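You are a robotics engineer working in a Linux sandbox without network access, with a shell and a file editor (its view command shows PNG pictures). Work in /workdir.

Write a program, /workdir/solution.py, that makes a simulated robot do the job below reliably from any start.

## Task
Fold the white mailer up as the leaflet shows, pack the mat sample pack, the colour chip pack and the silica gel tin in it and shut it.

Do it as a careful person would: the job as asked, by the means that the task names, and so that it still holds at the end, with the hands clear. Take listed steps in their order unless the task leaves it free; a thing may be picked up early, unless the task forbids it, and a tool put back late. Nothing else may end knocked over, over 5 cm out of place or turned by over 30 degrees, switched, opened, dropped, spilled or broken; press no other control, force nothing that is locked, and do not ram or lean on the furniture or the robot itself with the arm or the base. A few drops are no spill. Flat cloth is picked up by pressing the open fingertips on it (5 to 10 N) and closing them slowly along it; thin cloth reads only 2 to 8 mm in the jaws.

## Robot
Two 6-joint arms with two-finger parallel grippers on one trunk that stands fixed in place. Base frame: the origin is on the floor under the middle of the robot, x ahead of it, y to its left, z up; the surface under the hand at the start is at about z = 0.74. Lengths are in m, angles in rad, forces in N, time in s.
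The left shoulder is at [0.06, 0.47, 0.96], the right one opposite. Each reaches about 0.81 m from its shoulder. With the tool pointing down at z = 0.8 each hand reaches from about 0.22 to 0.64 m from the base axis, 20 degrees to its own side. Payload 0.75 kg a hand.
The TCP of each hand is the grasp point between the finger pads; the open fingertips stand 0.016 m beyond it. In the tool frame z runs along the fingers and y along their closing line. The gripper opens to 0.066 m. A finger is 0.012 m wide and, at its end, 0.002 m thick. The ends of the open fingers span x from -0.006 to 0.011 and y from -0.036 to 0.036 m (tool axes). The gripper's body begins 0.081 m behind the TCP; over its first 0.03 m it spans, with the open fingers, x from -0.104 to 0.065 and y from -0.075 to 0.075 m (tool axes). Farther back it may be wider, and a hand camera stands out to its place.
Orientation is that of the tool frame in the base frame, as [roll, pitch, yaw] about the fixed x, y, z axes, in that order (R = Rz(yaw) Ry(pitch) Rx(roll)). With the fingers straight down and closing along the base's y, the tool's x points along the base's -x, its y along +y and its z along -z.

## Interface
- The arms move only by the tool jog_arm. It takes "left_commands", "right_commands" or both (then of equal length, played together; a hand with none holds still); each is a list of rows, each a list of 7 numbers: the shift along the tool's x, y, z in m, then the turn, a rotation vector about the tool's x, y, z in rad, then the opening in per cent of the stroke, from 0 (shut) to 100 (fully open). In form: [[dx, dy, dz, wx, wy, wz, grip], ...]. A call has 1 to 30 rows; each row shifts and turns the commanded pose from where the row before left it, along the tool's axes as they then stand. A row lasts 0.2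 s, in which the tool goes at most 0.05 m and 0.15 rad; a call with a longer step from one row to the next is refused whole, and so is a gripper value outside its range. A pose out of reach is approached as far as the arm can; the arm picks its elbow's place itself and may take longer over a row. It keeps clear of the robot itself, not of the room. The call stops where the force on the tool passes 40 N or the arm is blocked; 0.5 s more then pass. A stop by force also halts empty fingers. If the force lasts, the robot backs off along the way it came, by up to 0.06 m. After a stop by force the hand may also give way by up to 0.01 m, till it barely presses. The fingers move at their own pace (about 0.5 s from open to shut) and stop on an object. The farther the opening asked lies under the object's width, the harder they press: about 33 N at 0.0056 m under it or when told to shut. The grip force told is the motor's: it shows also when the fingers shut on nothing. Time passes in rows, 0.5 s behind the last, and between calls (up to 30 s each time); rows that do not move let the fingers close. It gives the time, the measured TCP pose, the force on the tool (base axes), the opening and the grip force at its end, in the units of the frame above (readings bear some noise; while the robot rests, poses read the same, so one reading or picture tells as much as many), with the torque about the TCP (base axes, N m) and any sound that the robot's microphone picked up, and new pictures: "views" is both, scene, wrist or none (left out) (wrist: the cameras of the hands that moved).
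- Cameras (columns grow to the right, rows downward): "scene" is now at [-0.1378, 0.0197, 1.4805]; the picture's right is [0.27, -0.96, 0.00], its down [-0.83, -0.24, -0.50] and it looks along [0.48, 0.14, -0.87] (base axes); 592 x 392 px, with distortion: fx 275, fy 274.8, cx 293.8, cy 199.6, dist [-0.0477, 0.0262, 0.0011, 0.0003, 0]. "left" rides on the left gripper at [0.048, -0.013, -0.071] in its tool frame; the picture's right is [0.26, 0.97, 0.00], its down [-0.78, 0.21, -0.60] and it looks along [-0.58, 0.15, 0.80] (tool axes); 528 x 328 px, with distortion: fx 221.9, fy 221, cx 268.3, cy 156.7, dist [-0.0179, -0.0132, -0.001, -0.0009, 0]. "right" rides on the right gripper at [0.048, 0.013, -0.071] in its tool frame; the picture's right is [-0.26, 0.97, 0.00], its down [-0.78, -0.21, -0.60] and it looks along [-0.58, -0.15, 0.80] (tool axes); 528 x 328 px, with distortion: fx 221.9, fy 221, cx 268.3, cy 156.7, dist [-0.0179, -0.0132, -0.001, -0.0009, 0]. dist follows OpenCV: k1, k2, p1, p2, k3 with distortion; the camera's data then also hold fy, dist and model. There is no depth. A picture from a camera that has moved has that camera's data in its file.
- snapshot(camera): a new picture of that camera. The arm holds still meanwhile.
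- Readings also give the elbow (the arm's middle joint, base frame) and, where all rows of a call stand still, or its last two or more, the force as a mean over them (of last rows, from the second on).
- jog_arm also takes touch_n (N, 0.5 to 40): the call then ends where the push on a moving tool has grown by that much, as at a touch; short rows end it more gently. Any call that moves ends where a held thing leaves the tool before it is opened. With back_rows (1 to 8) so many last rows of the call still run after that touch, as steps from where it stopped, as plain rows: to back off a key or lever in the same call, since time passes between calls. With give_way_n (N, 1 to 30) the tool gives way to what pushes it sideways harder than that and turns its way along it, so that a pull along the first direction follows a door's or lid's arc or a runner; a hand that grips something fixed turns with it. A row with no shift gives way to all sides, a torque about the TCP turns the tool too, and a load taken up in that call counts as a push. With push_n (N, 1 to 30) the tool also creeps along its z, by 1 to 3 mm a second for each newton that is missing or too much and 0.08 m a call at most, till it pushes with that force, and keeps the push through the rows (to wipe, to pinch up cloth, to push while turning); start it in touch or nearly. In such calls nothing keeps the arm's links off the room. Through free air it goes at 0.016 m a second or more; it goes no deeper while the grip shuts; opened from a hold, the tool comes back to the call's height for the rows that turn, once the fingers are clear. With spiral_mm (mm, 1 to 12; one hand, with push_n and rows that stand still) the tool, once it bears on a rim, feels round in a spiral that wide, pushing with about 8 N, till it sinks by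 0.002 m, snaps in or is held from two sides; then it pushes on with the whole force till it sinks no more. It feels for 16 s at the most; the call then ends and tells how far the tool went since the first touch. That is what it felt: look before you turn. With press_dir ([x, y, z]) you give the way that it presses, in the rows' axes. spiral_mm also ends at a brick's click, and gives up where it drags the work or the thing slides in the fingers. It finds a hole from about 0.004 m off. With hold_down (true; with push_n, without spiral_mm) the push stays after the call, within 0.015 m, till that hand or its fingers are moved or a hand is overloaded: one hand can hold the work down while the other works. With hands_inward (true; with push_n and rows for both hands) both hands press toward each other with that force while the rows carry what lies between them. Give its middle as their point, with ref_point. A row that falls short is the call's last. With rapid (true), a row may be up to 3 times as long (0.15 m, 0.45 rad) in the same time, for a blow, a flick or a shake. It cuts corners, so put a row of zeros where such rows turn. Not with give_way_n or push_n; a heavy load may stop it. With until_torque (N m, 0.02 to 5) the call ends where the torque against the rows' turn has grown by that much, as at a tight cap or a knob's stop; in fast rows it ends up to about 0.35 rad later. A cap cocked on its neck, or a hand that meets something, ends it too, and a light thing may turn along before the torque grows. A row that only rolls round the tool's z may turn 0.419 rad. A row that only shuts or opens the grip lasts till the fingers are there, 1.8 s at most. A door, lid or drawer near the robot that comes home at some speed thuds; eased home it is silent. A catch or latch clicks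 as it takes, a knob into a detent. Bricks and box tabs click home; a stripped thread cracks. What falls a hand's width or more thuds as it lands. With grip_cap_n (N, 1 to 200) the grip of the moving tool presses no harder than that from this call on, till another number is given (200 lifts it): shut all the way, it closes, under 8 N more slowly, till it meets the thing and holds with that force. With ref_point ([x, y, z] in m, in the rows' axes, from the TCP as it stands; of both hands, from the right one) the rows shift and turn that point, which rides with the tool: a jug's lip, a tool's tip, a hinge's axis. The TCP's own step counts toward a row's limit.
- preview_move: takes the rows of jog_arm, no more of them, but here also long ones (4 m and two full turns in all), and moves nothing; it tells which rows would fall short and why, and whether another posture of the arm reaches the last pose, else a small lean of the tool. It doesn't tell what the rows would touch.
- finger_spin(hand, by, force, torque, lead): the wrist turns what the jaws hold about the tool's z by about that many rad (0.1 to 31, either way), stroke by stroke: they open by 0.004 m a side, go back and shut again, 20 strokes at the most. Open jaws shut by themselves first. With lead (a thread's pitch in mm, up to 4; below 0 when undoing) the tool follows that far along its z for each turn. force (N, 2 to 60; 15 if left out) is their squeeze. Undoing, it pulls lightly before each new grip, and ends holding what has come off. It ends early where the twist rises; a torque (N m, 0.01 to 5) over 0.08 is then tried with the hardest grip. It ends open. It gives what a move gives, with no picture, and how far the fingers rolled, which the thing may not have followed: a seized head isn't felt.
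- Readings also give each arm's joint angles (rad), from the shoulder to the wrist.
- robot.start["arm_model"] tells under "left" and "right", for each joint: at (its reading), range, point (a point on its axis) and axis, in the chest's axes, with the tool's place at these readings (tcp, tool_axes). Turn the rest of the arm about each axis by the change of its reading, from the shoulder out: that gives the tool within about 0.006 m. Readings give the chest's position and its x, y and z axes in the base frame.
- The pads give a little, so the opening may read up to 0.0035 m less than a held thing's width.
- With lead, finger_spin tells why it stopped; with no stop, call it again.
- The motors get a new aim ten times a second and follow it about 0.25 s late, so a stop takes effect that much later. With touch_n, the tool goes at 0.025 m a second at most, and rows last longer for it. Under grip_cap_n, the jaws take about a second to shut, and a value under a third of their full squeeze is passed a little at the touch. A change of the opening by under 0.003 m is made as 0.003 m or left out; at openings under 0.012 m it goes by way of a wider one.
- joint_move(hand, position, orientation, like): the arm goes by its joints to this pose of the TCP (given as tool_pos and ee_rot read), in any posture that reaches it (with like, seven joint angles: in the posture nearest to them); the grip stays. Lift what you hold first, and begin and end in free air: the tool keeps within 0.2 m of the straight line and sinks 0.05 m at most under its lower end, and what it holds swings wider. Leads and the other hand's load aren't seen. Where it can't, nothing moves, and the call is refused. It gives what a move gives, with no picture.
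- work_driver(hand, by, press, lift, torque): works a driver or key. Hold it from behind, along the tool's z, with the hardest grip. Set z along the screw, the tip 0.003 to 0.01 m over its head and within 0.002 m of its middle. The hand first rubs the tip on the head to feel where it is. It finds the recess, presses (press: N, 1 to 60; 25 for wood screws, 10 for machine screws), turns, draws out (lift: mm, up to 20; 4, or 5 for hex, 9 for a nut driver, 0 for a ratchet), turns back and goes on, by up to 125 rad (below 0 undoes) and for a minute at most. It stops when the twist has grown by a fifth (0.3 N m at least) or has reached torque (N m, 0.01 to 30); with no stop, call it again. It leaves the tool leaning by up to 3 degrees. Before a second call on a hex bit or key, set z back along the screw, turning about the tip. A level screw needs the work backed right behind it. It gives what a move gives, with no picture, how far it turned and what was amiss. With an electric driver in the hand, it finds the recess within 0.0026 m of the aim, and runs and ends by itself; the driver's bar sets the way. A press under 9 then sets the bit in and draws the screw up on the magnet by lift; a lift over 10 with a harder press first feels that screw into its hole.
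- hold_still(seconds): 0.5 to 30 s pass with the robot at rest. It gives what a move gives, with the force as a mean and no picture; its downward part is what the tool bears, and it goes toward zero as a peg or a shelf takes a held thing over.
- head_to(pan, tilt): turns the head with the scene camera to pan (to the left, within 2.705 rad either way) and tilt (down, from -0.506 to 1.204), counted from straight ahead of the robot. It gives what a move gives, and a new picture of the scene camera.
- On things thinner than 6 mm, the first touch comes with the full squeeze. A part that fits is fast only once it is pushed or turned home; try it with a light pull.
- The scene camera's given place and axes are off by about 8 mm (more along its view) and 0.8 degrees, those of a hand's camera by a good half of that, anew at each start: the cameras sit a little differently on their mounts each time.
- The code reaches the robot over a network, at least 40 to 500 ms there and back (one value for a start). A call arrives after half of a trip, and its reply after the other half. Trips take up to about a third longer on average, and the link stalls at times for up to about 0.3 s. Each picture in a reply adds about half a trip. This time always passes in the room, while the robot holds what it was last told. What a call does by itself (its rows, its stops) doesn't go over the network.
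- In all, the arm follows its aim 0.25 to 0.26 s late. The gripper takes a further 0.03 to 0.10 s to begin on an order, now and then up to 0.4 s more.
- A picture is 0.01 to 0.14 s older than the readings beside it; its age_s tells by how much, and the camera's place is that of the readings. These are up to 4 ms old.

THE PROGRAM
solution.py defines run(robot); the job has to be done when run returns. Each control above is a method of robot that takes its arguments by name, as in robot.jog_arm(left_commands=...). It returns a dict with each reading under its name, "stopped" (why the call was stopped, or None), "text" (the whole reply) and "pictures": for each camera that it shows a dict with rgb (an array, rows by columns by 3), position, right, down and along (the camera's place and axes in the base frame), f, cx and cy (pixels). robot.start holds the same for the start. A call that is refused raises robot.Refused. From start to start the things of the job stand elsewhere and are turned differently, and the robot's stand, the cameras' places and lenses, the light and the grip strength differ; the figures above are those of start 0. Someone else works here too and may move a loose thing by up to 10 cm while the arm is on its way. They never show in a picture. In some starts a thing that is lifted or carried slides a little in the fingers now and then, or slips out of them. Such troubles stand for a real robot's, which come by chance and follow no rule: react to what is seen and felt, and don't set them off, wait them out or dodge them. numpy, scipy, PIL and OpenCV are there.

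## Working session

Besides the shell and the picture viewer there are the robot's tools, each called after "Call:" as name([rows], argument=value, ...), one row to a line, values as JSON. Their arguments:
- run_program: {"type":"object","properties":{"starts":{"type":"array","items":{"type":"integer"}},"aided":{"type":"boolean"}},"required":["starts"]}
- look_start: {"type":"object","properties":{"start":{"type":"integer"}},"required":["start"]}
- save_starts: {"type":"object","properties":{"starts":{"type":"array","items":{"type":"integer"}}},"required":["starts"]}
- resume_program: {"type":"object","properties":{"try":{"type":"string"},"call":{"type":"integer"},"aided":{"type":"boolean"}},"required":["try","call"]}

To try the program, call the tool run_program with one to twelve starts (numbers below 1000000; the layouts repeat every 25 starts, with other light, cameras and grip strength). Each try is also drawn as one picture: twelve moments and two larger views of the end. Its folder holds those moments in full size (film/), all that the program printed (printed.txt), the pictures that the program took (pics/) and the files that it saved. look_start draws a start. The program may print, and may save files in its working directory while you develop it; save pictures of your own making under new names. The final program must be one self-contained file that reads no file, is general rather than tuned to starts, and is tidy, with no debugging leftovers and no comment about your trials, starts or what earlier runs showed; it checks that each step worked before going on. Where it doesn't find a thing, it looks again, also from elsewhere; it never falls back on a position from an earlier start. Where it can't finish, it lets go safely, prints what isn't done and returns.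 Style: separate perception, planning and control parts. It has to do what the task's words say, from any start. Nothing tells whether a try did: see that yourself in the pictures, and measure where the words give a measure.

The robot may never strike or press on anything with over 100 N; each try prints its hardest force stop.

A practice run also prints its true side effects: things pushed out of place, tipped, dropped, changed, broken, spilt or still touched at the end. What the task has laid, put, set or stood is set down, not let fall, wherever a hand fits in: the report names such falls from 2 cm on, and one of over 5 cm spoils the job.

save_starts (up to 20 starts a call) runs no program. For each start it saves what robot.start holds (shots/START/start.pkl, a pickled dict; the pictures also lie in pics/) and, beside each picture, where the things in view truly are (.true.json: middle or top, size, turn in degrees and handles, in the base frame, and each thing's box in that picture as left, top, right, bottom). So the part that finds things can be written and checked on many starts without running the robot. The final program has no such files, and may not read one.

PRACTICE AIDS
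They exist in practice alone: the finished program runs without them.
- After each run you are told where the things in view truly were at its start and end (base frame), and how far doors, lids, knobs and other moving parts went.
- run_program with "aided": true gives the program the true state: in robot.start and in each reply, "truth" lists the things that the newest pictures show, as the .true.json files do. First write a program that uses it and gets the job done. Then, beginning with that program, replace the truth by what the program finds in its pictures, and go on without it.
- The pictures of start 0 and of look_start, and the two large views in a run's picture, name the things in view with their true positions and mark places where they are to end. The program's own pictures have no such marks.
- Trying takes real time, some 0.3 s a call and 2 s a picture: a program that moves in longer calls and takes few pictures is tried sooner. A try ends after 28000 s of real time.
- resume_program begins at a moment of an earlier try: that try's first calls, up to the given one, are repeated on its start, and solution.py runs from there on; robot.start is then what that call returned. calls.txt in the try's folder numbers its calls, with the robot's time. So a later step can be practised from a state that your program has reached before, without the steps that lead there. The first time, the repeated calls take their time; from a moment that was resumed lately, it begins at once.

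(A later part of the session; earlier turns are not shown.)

```bash
cd /workdir && cat src/e_job.py
```

```text
# ======================================================================================
# The workplace: what is known of the things, and moving and looking among them
# ======================================================================================

LOCKED_SIDE = {'outer': 90.0, 'top': 86.0, 'inner': 93.0, 'front ear': 90.0, 'back ear': 90.0}
HEAD_LOOKS = ((0.0, 0.98), (0.35, 0.9), (-0.35, 0.9), (0.0, 0.7))
OUTLOOKS = ((0, 88, 0, 0.27), (-25, 62, 90, 0.24), (25, 62, -90, 0.24), (20, 60, 140, 0.25), (-20, 60, -140, 0.25),
            (-35, 72, 0, 0.26), (0, 75, 60, 0.26), (0, 75, -60, 0.26))


class Workplace:
    def __init__(self, robot):
        self.hands = Hands(robot)
        self.arms = self.hands.arms
        self.box, self.bounds = None, np.array([[0.66, -0.4], [0.66, 0.4]])
        self.packs, self.packed, self.locked = {}, [], set()
        self.overview, self.calibrated = None, 0

    # ------------------------------------------------------------------------------ moving

    def obstacles(self, hand):
        other = self.arms[OTHER[hand]]
        return np.vstack([hand_cloud(other.hand, *other.pose, other.opening), leaflet_cloud(self.bounds)]
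                         + ([self.box.cloud()] if self.box else []))

    def travel(self, hand, goal, *onward, load=0.0):
        """Bring a hand through free air to a goal, in a posture that suits the goals after it."""
        arm = self.arms[hand]
        travel, bend = Travel(hand, arm.opening, self.obstacles(hand), load), choose_bend(hand, [goal, *onward])[0]
        for detour in (False, True):
            try:
                for station, station_bend in travel.plan(arm.joints, goal, bend, detour):
                    self.hands.jump(hand, station, station_bend)
                return
            except Refusal:
                if detour:
                    raise

    def park(self, *hands):
        for hand in hands or SIDE:
            arm = self.arms[hand]
            if arm.goal is None or np.linalg.norm(arm.pose[0] - parked(hand).tip) > 0.02:
                self.travel(hand, parked(hand))

    def approach(self, hand, goals, *onward, pace=0.01):
        """Travel to the first goal, set the jaws there, and feel along the others up to the last."""
        self.travel(hand, *goals, *onward)
        self.hands.go(hand, goals[0], *goals[:-1], pace=pace)
        self.hands.settle(hand, 1.3 * MM)
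        self.hands.go(hand, goals[-1], pace=0.007)

    def bear_down(self, force, *hands, inward=np.zeros(3)):
        """Press with about that force from where the fingertips come to rest."""
        for share in (0.5, 1.0):
            self.hands.move({hand: [self.arms[hand].goal.but(tip=self.arms[hand].pose[0],
                                                             push=share * (inward - UP * force))] for hand in hands})

    def hold(self, hand, place, axes, force, opening=0.0):
        """Hold the blank down with one hand's fingertips."""
        path = pressing(self.box.at([*place, CARD]), axes, opening)
        above = path[0].but(UP * 0.06)
        self.travel(hand, above, *path)
        self.hands.go(hand, above, above, path[0], pace=0.015)
        self.hands.go(hand, *path, pace=0.01)
        self.bear_down(force, hand)

    def release(self, *hands, height=0.06):
        """Ease off where the fingertips are, then lift them."""
        eased = {hand: self.arms[hand].goal.but(tip=self.arms[hand].pose[0], push=np.zeros(3)) for hand in hands}
        self.hands.move({hand: [goal, goal.but(UP * 0.006), goal.but(UP * height)] for hand, goal in eased.items()},
                        pace=0.015)

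    def let_go(self):
        """From wherever a step broke off: ease off, loosen the jaws and draw both hands back."""
        for hand, arm in sorted(self.arms.items(), key=lambda item: item[1].goal is not None and -item[1].goal.push[2]):
            if arm.goal is None or arm.pose[0][2] > TABLE + 0.23:
                continue
            eased = Goal(*arm.pose, arm.goal.opening)
            loose = eased.but(opening=min(arm.opening + 0.012, STROKE)) if arm.opening > 2 * MM else eased
            back = loose.but(-0.03 * loose.axes[:, 2])
            for goal in (eased, loose, back, back.but(-0.03 * loose.axes[:, 2] + UP * 0.03)):
                with suppress(Trouble):
                    self.hands.go(hand, goal, goal, pace=0.012, grip_cap_n=200)

    # ------------------------------------------------------------------ looking at the mailer

    def look_from(self, hand, target, *outlook):
        """A hand camera's view of a target, or None if there is no room for it."""
        goal = viewpoint(hand, target, *outlook)
        if goal is None or Travel(hand, STROKE, self.obstacles(hand)).clearance(goal.tip, goal.axes) < 0.015:
            return None
        self.travel(hand, goal)
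        if self.arms[hand].opening < STROKE - 3 * MM:
            self.hands.go(hand, goal.but(opening=STROKE), goal, grip_cap_n=200)
        return self.hands.look(hand)

    def find_box(self):
        """Find the mailer from the head, in the shape that it is thought to have."""
        self.park()
        for look in HEAD_LOOKS:
            view = self.hands.look_from_head(*look)
            box, score = find_mailer(view, self.box or BENCH)
            if score > 0.5:
                self.box = Fit([view], box, doubt=(10 * MM, 0.06), widths=(4, 3, 2.5)).mailer
                return view
        raise Trouble('the mailer is not to be seen')

    def calibrate(self, count):
        """Learn the arms' errors from so many pictures a hand of the flat blank, which must lie still meanwhile."""
        calibration, known = self.hands.calibration, self.box
        self.find_box()
        before = self.box
        calibration.begin_series(known if self.calibrated else before)
        used = Counter()
        for hand, arm in self.arms.items():
            for outlook in np.roll(OUTLOOKS, -3 * self.calibrated, 0):
                view = used[hand] < count and self.look_from(hand, calibration.blanks[-1].at([0, 50, 0]), *outlook)
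                if view:
                    used[hand] += calibration.add(hand, view.picture, arm.q, arm.seat(view.picture), arm.opening)
            self.park(hand)
        view = self.find_box()
        shift, swing = self.box.away_from(before)
        if shift > 5 * MM or swing > 2 or min(used[hand] for hand in SIDE) < 2:
            calibration.drop_series()
            raise Trouble('the blank was moved, or the hand cameras do not make it out')
        self.box, self.calibrated = calibration.blanks[-1], self.calibrated + 1
        view.doubt = (20 * MM, 0.02)
        view.place = view.place + self.box.origin - before.origin
        self.overview = Fit([view], self.box, doubt=(1e-6, 1e-6), widths=(4, 3, 2.5)).views[0]
        self.note_table(self.overview)

    def look_over(self):
        """A new view from the head, whose camera's pose is known from the calibration."""
        self.park()
        self.overview = View(self.hands.look_from_head(*HEAD_LOOKS[0]).picture, *self.overview.pose())
        return self.overview

    def note_table(self, view):
        """Note where the packs lie and how far the table is free."""
        seen = {name: find_pack(view, name, self.box) for name in PACK_SIZES}
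        self.bounds = far_bounds(view, self.box, [pack for pack in seen.values() if pack])
        for name, pack in seen.items():
            if pack and (name not in self.packs or np.linalg.norm(pack.origin - self.packs[name].origin) > 0.02):
                self.packs[name] = pack

    def survey(self, *shapes):
        """Measure the mailer's pose and folds; it should be near one of the given shapes."""
        fixed = {name + MARK[s]: fold for s in self.locked for name, fold in LOCKED_SIDE.items()}
        fixed |= {'front': 89.5} if self.locked else {}
        shapes = [shape.folded(fixed) for shape in shapes or [self.box]]
        for attempt in range(3):
            views = [self.look_from(hand, shapes[0].at([-25 * SIDE[hand], 15, 30]), swing, 80, 0, 0.29)
                     for hand in SIDE for swing in (-29, 10)]
            views = [view for view in views if view]
            fit = views and track(views, shapes, fixed)
            if fit and (fit.share > 0.45 or attempt == 2):
                self.box = fit.mailer
                return
            view = self.look_over()
            found = max((find_mailer(view, shape) for shape in shapes), key=lambda option: option[1])[0]
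            shapes = [shape.placed(found.x, found.y, found.yaw) for shape in shapes]
        raise Trouble('the mailer cannot be made out')

    def sight(self, hand):
        """Correct the mailer's pose by a look from where a hand is."""
        loose = [name for name, fold in self.box.folds.items() if fold > 5]
        fit = Fit([self.hands.look(hand)], self.box, loose, (8 * MM, 0.05), (20, 12, 8, 5, 3, 2.5), 4.0)
        if fit.share < 0.4 or fit.mailer.away_from(self.box)[0] > 0.015:
            raise Trouble('the mailer is not where it was')
        self.box = fit.mailer

    # ------------------------------------------------------------------- looking at the packs

    def pack_views(self, name):
        """Views in which a pack may show: from the head first, then from the hands."""
        yield self.look_over()
        for x, y in ((0.32, 0.3), (0.5, 0.35), (0.45, 0.1)):
            for hand in sorted(SIDE, key=lambda hand: (hand == 'right') != (name == MAT)):
                yield self.look_from(hand, np.array([x, y * SIDE[hand], TABLE]), -20, 100, 0, 0.32)
                self.park(hand)

    def look_at_pack(self, hand, pack):
        """A pack's exact pose, from where a hand is, or None if it is not near its last place."""
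        view = self.hands.look(hand)
        rough = find_pack(view, pack.name, self.box, pack)
        return rough and fit_pack(view, rough)

    def seek_pack(self, name):
        """Find a pack on the table and take a close look at it."""
        for view in self.pack_views(name):
            rough = view and find_pack(view, name, self.box)
            if rough:
                hand = nearer_hand(rough)
                pack = self.look_from(hand, rough.origin, -20, 100, 0, 0.22) and self.look_at_pack(hand, rough)
                if pack:
                    self.packs[name] = pack
                    return
        raise Trouble(f'the {name} is not to be seen')


def nearer_hand(pack):
    return 'left' if pack.y > 0 else 'right'


# ======================================================================================
# The steps
# ======================================================================================

# ------------------------------------------------------------------------ moving the packs

def surroundings(work, hand, pack):
    others = [other.cloud(0.01) for other in work.packs.values() if other.name != pack.name]
    standing = work.obstacles(hand)
    return Travel(hand, STROKE, np.vstack([standing[standing[:, 2] > TABLE + 6 * MM], *others]))


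def pick_up(work, hand, name, target, steepest):
    """Take a pack and lift it just clear. Gives the goal at which it would lie on its target."""
    arm, hands = work.arms[hand], work.hands
    for height in (0.085, 0.035, None):
        pack = work.packs[name]
        plan = plan_carry(surroundings(work, hand, pack), pack, target, steepest)
        if plan is None:
            raise Trouble(f'the {name} cannot be gripped where it lies')
        grip = gripping(pack, plan[1], plan[0])
        if height is None:
            break
        above = grip.but(UP * height)
        if height > 0.05 or np.linalg.norm(turn_of(arm.goal.axes.T @ grip.axes)) > 0.5:
            work.travel(hand, grip.but(UP * 0.085), grip)
        hands.go(hand, above, pace=0.015, grip_cap_n=200)
        view = hands.look(hand)
        seen = fit_pack(view, pack)
        if seen is None:
            del work.packs[name]
            raise Trouble(f'the {name} is not where it was')
        work.packs[name] = seen
    hands.go(hand, grip.but(UP * 0.025), pace=0.012)
    hands.settle(hand)
    hands.go(hand, grip, pace=0.007, touch_n=14)
    hands.go(hand, grip.but(opening=0), grip_cap_n=28)
    del work.packs[name]
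    check_grip(arm, pack)
    outward = np.array([max(Travel.DECK[0] + 0.015 - pack.cloud()[:, 0].min(), 0), 0, 0])
    hands.go(hand, grip.but(UP * 0.022, opening=0), grip.but(UP * 0.022 + outward, opening=0), pace=0.012)
    return gripping(target, plan[2], plan[0]).but(opening=0)


def check_grip(arm, pack):
    if abs(arm.opening - pack.size[1] + 1 * MM) > 3.5 * MM:
        raise Trouble(f'the {pack.name} is not in the jaws')


def drag(work, name):
    """Press on a pack that lies too far out or too far in, and slide it into easy reach."""
    pack = work.packs[name]
    hand = nearer_hand(pack)
    plan = plan_drag(surroundings(work, hand, pack), pack)
    if plan is None:
        raise Trouble(f'the {name} is out of reach')
    path, way = plan
    work.approach(hand, [path[0].but(UP * 0.04), *path], path[-1].but(way))
    del work.packs[name]
    work.bear_down(12.0, hand)
    work.hands.go(hand, work.arms[hand].goal.but(way), pace=0.01)
    work.release(hand)


def set_aside(work, name, area):
    """Carry a pack, low over the table, to a place beside the work."""
    pack = work.packs[name]
    hand, others = nearer_hand(pack), [other for other in work.packs.values() if other is not pack]
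    work.park(OTHER[hand])
    places = [place for place in parking_places(pack, hand, others, area) if bare(work.overview, place.cloud(0.01))]
    around = surroundings(work, hand, pack)
    target = next((place for place in places[:4] if plan_carry(around, pack, place, 40)), None)
    if target is None:
        return drag(work, name)
    lay = pick_up(work, hand, name, target, 40)
    over = lay.but(UP * 0.022)
    if choose_bend(hand, [work.arms[hand].goal, over]) > (0, 0) and work.box.folds['front'] < 30:
        work.hands.go(hand, over, pace=0.02)
    else:
        work.hands.go(hand, work.arms[hand].goal.but(UP * 0.03))
        work.travel(hand, over.but(UP * 0.03), lay, load=pack.size[0] / 2)
    work.hands.go(hand, over, lay, pace=0.008)
    check_grip(work.arms[hand], pack)
    work.hands.go(hand, lay.but(opening=STROKE), grip_cap_n=200)
    work.hands.go(hand, lay.but(UP * 0.085, opening=STROKE), pace=0.015)
    work.packs[name] = work.look_at_pack(hand, target) or target


def put_in(work, name):
    """Lay a pack in the box, on top of those that are in it."""
    pack, box, hands = work.packs[name], work.box, work.hands
    hand, first = nearer_hand(pack), not work.packed
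    floor = TABLE + CARD * MM + sum(PACK_SIZES[other][2] for other in work.packed) * MM
    target, steepest = Pack(name, *box.at([0, 2, 0])[:2], box.yaw, floor), 10 if first else 20
    work.park(OTHER[hand])
    if plan_carry(surroundings(work, hand, pack), pack, target, steepest) is None:
        return set_aside(work, name, work_area([box]))
< truncated lines 304-441 >
...troke, 20, [(90, 10, 0), (90, 10, 50)])
    work.release('left')
    work.survey(box.folded({'back': 83, 'front': box.folds['front'] - 7, 'lid': box.folds['lid'] + 7}), box)


def hold_for_side(work, s):
    """Hold the base down with the open fingers of the far hand, astride the other side's wall."""
    work.park(HAND_AT[s])
    work.hold(HAND_AT[-s], (-93 * s, 3), sided(work.box, -s, 180, 93, -90, 13), 22, STROKE)


def turn_ears_in(work, s, walls):
    box, holder = work.box, HAND_AT[-s]
    if work.locked:
        hold_for_side(work, s)
    else:
        work.park(HAND_AT[s])
        work.hold(holder, (-45 * s, 0), sided(box, s, 30, 80, 90), 20)
    for wall in walls:
        stroke = ear_stroke(work.box, wall, s)
        reach(work, stroke)
        overbend(work, stroke, 15, [(50 * s, 0, 30), (60 * s, 0, 80)])
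    work.release(holder, height=0.1)
    work.survey(work.box.folded({wall: box.folds[wall] - 7 for wall in ('front', 'back')}), box)


def square_walls(work, walls):
    """Nudge the front and back walls upright, so that a side wall will pass over their ears."""
    box = work.box
    hold_for_side(work, 1)
    for wall in walls:
        stroke, leave = {'front': (front_stroke(box, box.folds['front'] - 6, 93, 68), [(0, -15, 0), (0, -15, 60)]),
                         'back': (back_stroke(box, box.folds['back'] - 6, 90), [(0, 25, 0), (90, 25, 0), (90, 25, 50)])
                         }[wall]
        reach(work, stroke)
        work.hands.go('right', *[goal.but(push=0.4 * goal.push) for goal in stroke.goals], pace=0.008)
        work.hands.wait(3)
        work.hands.go('right', *[stroke.goals[-1].but(box.axes @ shift * MM, push=np.zeros(3)) for shift in leave],
                      pace=0.01)
    work.release('left', height=0.1)
    work.survey(box.folded(dict.fromkeys(walls, 85)), box)


def raise_side(work, s):
    box = work.box
    hold_for_side(work, s)
    stroke = raising_stroke(box, s)
    reach(work, stroke)
    overbend(work, stroke, 10, [(25 * s, 0, 5), (40 * s, 0, 40)])
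    work.release(HAND_AT[-s], height=0.1)
    work.survey(box.folded(dict(zip(side_names(s), (50, 2, 19)))), box)


def roll_side(work, s):
    """Roll a raised side wall over, squeeze it flat, and draw it down until its tabs click into their slots."""
    box, hand, hands = work.box, HAND_AT[s], work.hands
    arm, clicks = work.arms[hand], hands.clicks
    hold_for_side(work, s)
    flat = Goal(box.at([94 * s, 0, 23]), sided(box, s, 180, 93, -90, 12), 0.0)
    if box.folds['top' + MARK[s]] + box.folds['inner' + MARK[s]] < 130:
        stroke = rolling_stroke(box, s)
        reach(work, stroke)
        hands.go(hand, *stroke.goals, pace=0.006)
    else:
        work.approach(hand, [flat.but(-back * flat.axes[:, 2], opening=0.06) for back in (0.08, 0.055, 0)])
    hands.work(hand, flat.but(-0.003 * s * box.axes[:, 0], opening=0.027), flat, grip_cap_n=33)
    flat = flat.but(tip=arm.pose[0])
    hands.work(hand, flat, grip_cap_n=15)
    for force in (26, 30, 34, 38):
        if hands.clicks == clicks and 5 * MM < arm.opening < 14 * MM:
            hands.work(hand, flat.but(push=-UP * force))
    eased = flat.but(tip=arm.pose[0])
    hands.work(hand, eased, eased.but(opening=0.03), grip_cap_n=200)
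    hands.go(hand, eased.but(-0.07 * eased.axes[:, 2], opening=0.03), pace=0.012)
    if hands.clicks > clicks:
        work.locked.add(s)
        path = pressing(box.at([94 * s, 0, 65]), sided(box, s, 180, 85, -90, 12))
        hands.go(hand, path[0], path[0], path[0], path[1], pace=0.01)
        hands.settle(hand)
        hands.go(hand, path[2], pace=0.005)
        work.bear_down(30.0, hand)
        work.release(hand)
    work.release(HAND_AT[-s], height=0.1)
    shapes = [box.folded(dict(zip(side_names(s), folds))) for folds in ((88, 72, 105), (70, 50, 50))] + [box]
    work.survey(*([box.folded({'back': 89})] if s in work.locked else shapes))


# ------------------------------------------------------------------------------ the lid

def swing_lid(work, held, free, seconds):
    """While the left hand holds the box by its wall, bend the lid to one fold and let it go at another."""
    box, hands, holder = work.box, work.hands, work.arms['left']
    work.park('right')
    wall = Goal(box.at([-94, -3, 24]), sided(box, -1, 180, 93, -90, 18), 0.03)
    work.approach('left', [wall.but(-back * wall.axes[:, 2]) for back in (0.075, 0.05, 0)])
    hands.work('left', wall.but(opening=0.0), grip_cap_n=200)
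    if not 5 * MM < holder.opening < 14 * MM:
        raise Trouble('the side wall is not in the jaws')
    hands.work('left', holder.goal.but(tip=holder.pose[0], push=2 * box.axes[:, 0] - UP * 24))
    fold, aside = box.folds['lid'], box.axes[:, 0] * 0.09
    grip, way = on_lid(box, fold, STROKE), [on_lid(box, angle) for angle in spaced(fold, held, 6)]
    work.travel('right', grip.but(aside), grip, *way)
    hands.go('right', grip.but(aside), grip.but(aside), grip, pace=0.012)
    hands.work('right', on_lid(box, fold), grip_cap_n=200)
    hands.go('right', *way, pace=0.01)
    hands.wait(seconds)
    hands.go('right', *[on_lid(box, angle) for angle in spaced(held, free, 6)], pace=0.01)
    work.box, grip = box.folded({'lid': free}), on_lid(box, free, STROKE)
    hands.work('right', grip)
    hands.go('right', grip.but(aside), pace=0.015)
    eased = holder.goal.but(tip=holder.pose[0], push=np.zeros(3))
    hands.work('left', eased, eased.but(opening=0.03))
    hands.go('left', eased.but(-0.08 * eased.axes[:, 2], opening=0.03), pace=0.012)
    work.survey(work.box, box)


def turn_wings_in(work):
    """Take both wings, turn them square to the lid, and bring the lid down so that they enter the box."""
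    box, hands, lid = work.box, work.hands, work.box.folds['lid']

    def both(goals_at, **options):
        hands.move({HAND_AT[s]: goals_at(s) for s in (1, -1)}, **options)

    def way(s):
        wing = box.folds['wing' + MARK[s]]
        return ([on_wing(box, s, lid + (2 - lid) * share, wing + (98 - wing) * share).but(push=-UP * 3)
                 for share in spaced(0, 1, 1 / 14)]
                + [on_wing(box, s, fold, 98).but(push=-UP * 4) for fold in spaced(2, 58, 5)])

    grips = {s: on_wing(box, s, lid, box.folds['wing' + MARK[s]], 0.04) for s in (1, -1)}
    work.park('left')
    for s, grip in grips.items():
        above = grip.but(-0.05 * grip.axes[:, 2])
        work.travel(HAND_AT[s], above, grip, *way(s))
        hands.go(HAND_AT[s], above, above)
        hands.settle(HAND_AT[s])
    both(lambda s: [grips[s]], pace=0.01)
    for s, grip in grips.items():
        hands.work(HAND_AT[s], grip.but(opening=0.0), grip_cap_n=200)
    both(way, pace=0.008)
    hands.wait(20)
    work.box = box.folded({'lid': 33, 'wing+': 87, 'wing-': 87})
    loose = {s: on_wing(box, s, 57, 93, 0.012) for s in (1, -1)}
    both(lambda s: [loose[s]] * 3)
    both(lambda s: [loose[s].but(-0.026 * loose[s].axes[:, 2] + box.axes @ shift * MM)
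                    for shift in ((0, 0, 0), (45 * s, 0, 5), (60 * s, 0, 60))], pace=0.01)
    work.survey(work.box, box)


def hold_by_ridge(work):
    """Hold the box down with the left hand's open fingers on top of its side wall, outside the lid's way."""
    box = work.box
    work.park('right')
    on = Goal(box.at([-97, 0, 65.5]), sided(box, -1, 180, 54, 180), STROKE)
    work.approach('left', [on.but(UP * 0.03 - box.axes[:, 0] * 0.025), on.but(UP * 0.007), on.but(-UP * 0.002)])
    work.bear_down(25.0, 'left', inward=4.5 * box.axes[:, 0])


def leave_ridge(work):
    work.release('left', height=0.012)
    work.hands.go('left', work.arms['left'].goal.but(UP * 0.04 - work.box.axes[:, 0] * 0.03))


def bend_tuck(work):
    box, hands = work.box, work.hands
    lid, tuck = box.folds['lid'] + 2, box.folds['tuck']
    hold_by_ridge(work)
    way = [on_tuck(box, lid + (50 - lid) * share, tuck + (92 - tuck) * share) for share in spaced(0, 1, 1 / 14)]
    grip = on_tuck(box, lid, tuck, 0.05)
    aside = grip.but(-0.05 * grip.axes[:, 2])
    work.travel('right', aside, grip, *way)
    hands.go('right', aside, aside, grip, pace=0.01)
    hands.work('right', grip.but(opening=0.0), grip_cap_n=200)
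    hands.go('right', *way, pace=0.01)
    hands.wait(15)
    hands.go('right', on_tuck(box, 46, 75), on_tuck(box, 42, 60), pace=0.01)
    work.box, loose = box.folded({'lid': 39, 'tuck': 52}), on_tuck(box, 41, 55, 0.03)
    hands.work('right', loose)
    hands.go('right', loose.but(-0.05 * loose.axes[:, 2]), pace=0.012)
    leave_ridge(work)
    work.survey(work.box, box)


def shut_lid(work):
    box, hands = work.box, work.hands
    hold_by_ridge(work)
    first, *way = shutting_goals(box)
    work.approach('right', [first.but(-back * first.axes[:, 2]) for back in (0.05, 0.012, 0)], *way)
    hands.go('right', *way, pace=0.005)
    work.box = box.folded({'lid': 85, 'tuck': 96})
    hands.go('right', way[-1].but(tip=work.arms['right'].pose[0], push=-UP * 12))
    hands.wait(20)
    work.release('right')
    leave_ridge(work)
    work.survey(work.box, box.folded({'lid': 50, 'tuck': 72}))


def press_lid(work):
    work.park('left')
    path = pressing(work.box.at([0, -32, 64]), work.box.tool(150, 75, 0))
    work.approach('right', [path[0].but(UP * 0.03), *path])
    work.hands.go('right', *[path[-1].but(push=-UP * force) for force in (6, 12, 18)], pace=0.004)
    work.hands.wait(25)
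    work.release('right')
    work.survey(work.box.folded({'lid': 90, 'tuck': 92}))


# ======================================================================================
# The job
# ======================================================================================

class Job:
    """Chooses each step by what was seen after the one before, so that a step that failed is done again."""

    TRIES = 5

    def __init__(self, robot):
        self.work, self.tries = Workplace(robot), Counter()

    def off_bench(self, shift, swing):
        away = self.work.box.away_from(bench_for(self.work.box, self.work.bounds))
        return away[0] > shift or away[1] > swing

    def steps(self):
        """What is still to do, in order: a name for each step, and what does it."""
        yield from self.preparing()
        yield from self.folding()
        yield from self.packing()
        yield from self.shutting()

    def preparing(self):
        work = self.work
        if not work.calibrated:
            yield 'calibrate the arms', partial(work.calibrate, 3)
        if work.box.folds['front'] < 30:
            for name in PACK_SIZES:
                if name not in work.packs:
                    yield f'find the {name}', partial(work.seek_pack, name)
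            area = work_area(slide_poses(work.box, bench_for(work.box, work.bounds), work.bounds))
            for pack in sorted(work.packs.values(), key=lambda pack: -abs(pack.y)):
                if pack.gap(area) < 0.008:
                    yield f'set the {pack.name} aside', partial(set_aside, work, pack.name, area)
        if work.box.folds['outer+'] + work.box.folds['outer-'] < 15:
            if self.off_bench(*((0.008, 3) if work.box.folds['front'] < 60 else (0.025, 7))):
                yield f'slide the mailer ({self.tries.total() // 8})', partial(slide, work)
        if work.calibrated < 2:
            yield 'calibrate the arms at the bench', partial(work.calibrate, 5)

    def folding(self):
        work, folds = self.work, self.work.box.folds
        for s in (-1, 1):
            if folds['outer' + MARK[s]] < 15 and folds['inner' + MARK[s]] < 9:
                yield f'start the {HAND_AT[s]} inner wall', partial(
                    pinch_up, work, HAND_AT[s], 'inner' + MARK[s], (163 * s, 0), 90, 34, 7.5)
        if folds['front'] < 10:
            yield 'start the front wall', partial(pinch_up, work, 'right', 'front', (75, -49.5), 180, 31, 9)
        if folds['back'] < 24:
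            yield 'prop the back wall', partial(prop_back, work)
        for wall, step in (('front', raise_front), ('back', raise_back)):
            if folds[wall] < 68 and max(folds[wall + ' ear+'], folds[wall + ' ear-']) < 35:
                yield f'raise the {wall} wall', partial(step, work)
        for s in (-1, 1):
            walls = [wall for wall in ('front', 'back') if folds[f'{wall} ear{MARK[s]}'] < 68]
            if walls and folds['outer' + MARK[s]] < 15:
                yield f'turn the {HAND_AT[s]} ears in', partial(turn_ears_in, work, s, walls)
        walls = [wall for wall in ('front', 'back') if folds[wall] < 81]
        if walls and not work.locked and self.tries['square the walls'] < 2:
            yield 'square the walls', partial(square_walls, work, walls)
        for s in (1, -1):
            if folds['outer' + MARK[s]] < 30:
                yield f'raise the {HAND_AT[s]} side wall', partial(raise_side, work, s)
            if s not in work.locked:
                yield f'lock the {HAND_AT[s]} side wall', partial(roll_side, work, s)

    def packing(self):
        work = self.work
        for name in PACK_SIZES:
            if name not in work.packed:
                if work.box.folds['lid'] > -28:
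                    yield 'bend the lid back', partial(swing_lid, work, -66, -38, 20)
                if name not in work.packs:
                    yield f'find the {name} again', partial(work.seek_pack, name)
                yield f'pack the {name}', partial(put_in, work, name)

    def shutting(self):
        work, folds = self.work, self.work.box.folds
        if folds['lid'] < -15:
            yield 'set the lid upright', partial(swing_lid, work, 14, 0, 10)
        if folds['lid'] < 20:
            yield 'turn the wings in', partial(turn_wings_in, work)
        if folds['lid'] < 72 and folds['tuck'] < 35:
            yield 'bend the tuck flap', partial(bend_tuck, work)
        if folds['lid'] < 72:
            yield 'shut the lid', partial(shut_lid, work)
        if not self.tries['press the lid home'] or folds['lid'] < 86:
            yield 'press the lid home', partial(press_lid, work)

    def attempt(self, name, step):
        """Do a step. If it breaks off, get the hands clear and see how things stand."""
        self.tries[name] += 1
        try:
            step()
        except Trouble as trouble:
            print(f'Could not {name}: {trouble}.')
            self.work.let_go()
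            if self.work.calibrated:
                with suppress(Trouble):
                    self.work.survey()

    def do(self):
        """Work until all is done or a step has failed too often. Gives the name of that step, or None."""
        for name, step in iter(lambda: next(self.steps(), None), None):
            if self.tries[name] >= self.TRIES:
                return name
            self.attempt(name, step)
        return None


def run(robot):
    job = Job(robot)
    undone = job.do()
    with suppress(Trouble):
        job.work.park()
    print(f'Not done: could not {undone}, nor the steps after it.' if undone else 'The mailer is packed and shut.')
```

```bash
cd /workdir && sed -n 300,445p src/e_job.py
```

```text
    target, steepest = Pack(name, *box.at([0, 2, 0])[:2], box.yaw, floor), 10 if first else 20
    work.park(OTHER[hand])
    if plan_carry(surroundings(work, hand, pack), pack, target, steepest) is None:
        return set_aside(work, name, work_area([box]))
    lay = pick_up(work, hand, name, target, steepest)
    lay = lay.but(UP * (11 if first else 1) * MM, axes=turn(box.axes[:, 0] * np.radians(2)) @ lay.axes)
    above = lay.but(UP * (TABLE + 0.1 - lay.tip[2]))
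    hands.go(hand, work.arms[hand].goal.but(UP * 0.07), pace=0.02)
    work.travel(hand, above, lay, load=pack.size[0] / 2)
    hands.go(hand, above.but(-UP * 0.018), pace=0.012)
    hands.settle(hand)
    check_grip(work.arms[hand], pack)
    hands.go(hand, lay, pace=0.008)
    hands.settle(hand)
    check_grip(work.arms[hand], pack)
    opened = lay.but(opening=pack.size[1] + (3 if first else 7) * MM)
    hands.go(hand, opened, opened, grip_cap_n=200)
    hands.go(hand, above.but(UP * 0.02, opening=opened.opening), pace=0.012)
    work.packed.append(name)


# ----------------------------------------------------------------------- placing the blank

def slide(work):
    """Press on the blank with both hands and take it toward its place on the bench."""
    box, arms, hands = work.box, work.arms, work.hands
    places, tools, poses = plan_slide(slide_poses(box, bench_for(box, work.bounds), work.bounds))
    paths = {hand: pressing(box.at(places[hand]), tools[hand]) for hand in SIDE}
    for hand, path in paths.items():
        work.travel(hand, path[0].but(UP * 0.05), *path)
    hands.move(paths, pace=0.012)
    work.bear_down(17.0, *SIDE)
    held = {hand: box.local(arms[hand].pose[0]) for hand in SIDE}
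    hands.move({hand: [arms[hand].goal.but(pose.at(held[hand]) - box.at(held[hand])) for pose in poses]
                for hand in SIDE}, pace=0.012)
    work.box = poses[-1]
    for _ in range(3):
        lags = {hand: (poses[-1].at(held[hand]) - arms[hand].pose[0]) * [1, 1, 0] for hand in SIDE}
        if max(map(np.linalg.norm, lags.values())) < 2.5 * MM:
            break
        hands.move({hand: [arms[hand].goal.but(np.clip(lags[hand], -0.012, 0.012))] for hand in SIDE}, pace=0.004)
    work.release(*SIDE)
    work.survey()


# ---------------------------------------------------------------------------- the walls

def pinch_up(work, hand, name, place, azimuth, tilt, squeeze):
    """Start a fold: one finger bears on the card, the other grips the flap's edge and tilts it up.

    The jaws are kept from closing so far that the first finger could wedge itself into the crease.
    """
    arm, hands, panel = work.arms[hand], work.hands, PANELS[name]
    edge = np.max(panel.outline @ panel.outward[:2])
    span, narrow = (edge - panel.outward[:2] @ place) * MM, (edge - panel.outward @ panel.pivot - 0.9) * MM
    work.park(OTHER[hand])
    for look in (True, False):
        foot, upright = work.box.at([*place, CARD]), work.box.tool(azimuth, 90)
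        outward = work.box.axes @ panel.outward
        landing = pinching(foot + UP * 2.7 * MM, outward, upright, -5.0, STROKE)
        if look:
            work.travel(hand, landing.but(UP * 0.06), landing, pinching(foot, outward, upright, tilt, span))
            hands.go(hand, landing.but(UP * 0.06))
            work.sight(hand)
    hands.go(hand, landing.but(UP * 0.03), landing.but(UP * 0.005), pace=0.008)
    hands.settle(hand)
    hands.go(hand, landing.but(-UP * 1.5 * MM), pace=0.004)
    work.bear_down(31.0, hand)
    pressed = arm.goal
    for slant in np.arange(-4.4, 1.5, 0.5):
        hands.go(hand, pressed.but(-UP * np.radians(slant + 5) * STROKE / 2,
                                   axes=pinching(foot, outward, upright, slant, STROKE).axes))
        if arm.torque @ np.cross(outward, UP) < -0.35:
            break
    foot = foot + arm.pose[0] - pinching(foot, outward, upright, slant, STROKE).tip
    push = pressed.push - 2.5 * outward
    shut = pinching(foot, outward, upright, slant, span).but(opening=narrow, push=push)
    hands.go(hand, shut, shut, shut, grip_cap_n=squeeze)
    gripped = arm.opening
    foot = foot + arm.pose[0] - pinching(foot, outward, upright, slant, gripped).tip
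    if narrow + 0.5 * MM < gripped < STROKE - 0.6 * MM:
        with suppress(Trouble):
            hands.go(hand, *[pinching(foot, outward, upright, angle, gripped).but(opening=narrow, push=push)
                             for angle in spaced(slant, tilt, 3)], pace=0.008)
            hands.wait(15)
    widening = arm.goal.axes[:, 1] * finger_toward(arm.goal.axes, outward) * (STROKE - arm.opening) / 2
    opened = arm.goal.but(tip=arm.pose[0] + widening, push=-UP * 3, opening=STROKE)
    hands.go(hand, opened, grip_cap_n=200)
    clear = opened.but(-0.012 * opened.axes[:, 2], push=np.zeros(3))
    hands.go(hand, clear, clear.but(UP * 0.06), pace=0.012)
    work.survey(work.box.folded({name: 0.47 * tilt}), work.box)


def reach(work, stroke):
    way_in = stroke.way_in()
    work.travel(stroke.hand, *way_in, *stroke.goals)
    work.hands.go(stroke.hand, *way_in[:-1], pace=0.01)
    work.hands.settle(stroke.hand, 1.5 * MM)
    work.hands.go(stroke.hand, way_in[-1], pace=0.008)


def overbend(work, stroke, seconds, leave):
    """Bend a crease well past its place and hold it there, so that it springs back to near its place."""
    work.hands.go(stroke.hand, *stroke.goals, pace=0.008)
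    work.hands.wait(seconds)
    back = stroke.way_back()
    work.hands.go(stroke.hand, *back, *[back[-1].but(work.box.axes @ shift * MM) for shift in leave], pace=0.015)
    work.box = work.box.folded({stroke.crease: resting(min(stroke.folds[-1], 143))})


def prop_back(work):
    """Rock the blank by its front flap, slip a finger under the lid, and raise the back wall part way."""
    box = work.box
    work.park('right')
    work.hold('left', (-45, -100), box.tool(0, 62, -90), 8)
    stroke = back_stroke(box, max(9, box.folds['back'] - 4), 74)
    reach(work, stroke)
    work.release('left')
    work.hold('left', (-30, -15), box.tool(30, 70, 90), 20)
    overbend(work, stroke, 10, [(90, 5, 0), (90, 5, 60)])
    work.release('left')
    work.survey(box.folded({'back': 38, 'lid': box.folds['lid'] + 7}), box)


def raise_front(work):
    box = work.box
    work.park('right')
    work.hold('left', (-50, 30), box.tool(-8, 62, 105), 26)
    stroke = front_stroke(box, min(box.folds['front'], 60), 149)
    reach(work, stroke)
    overbend(work, stroke, 20, [(0, -5, 60)])
    work.release('left')
    work.survey(work.box, box)


def raise_back(work):
    box = work.box
    work.park('right')
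    work.hold('left', (-145, -25), box.tool(15, 52, -45), 31)
    stroke = back_stroke(box, box.folds['back'] - 4, 153)
    reach(work, stroke)
    overbend(work, stroke, 20, [(90, 10, 0), (90, 10, 50)])
    work.release('left')
    work.survey(box.folded({'back': 83, 'front': box.folds['front'] - 7, 'lid': box.folds['lid'] + 7}), box)
```

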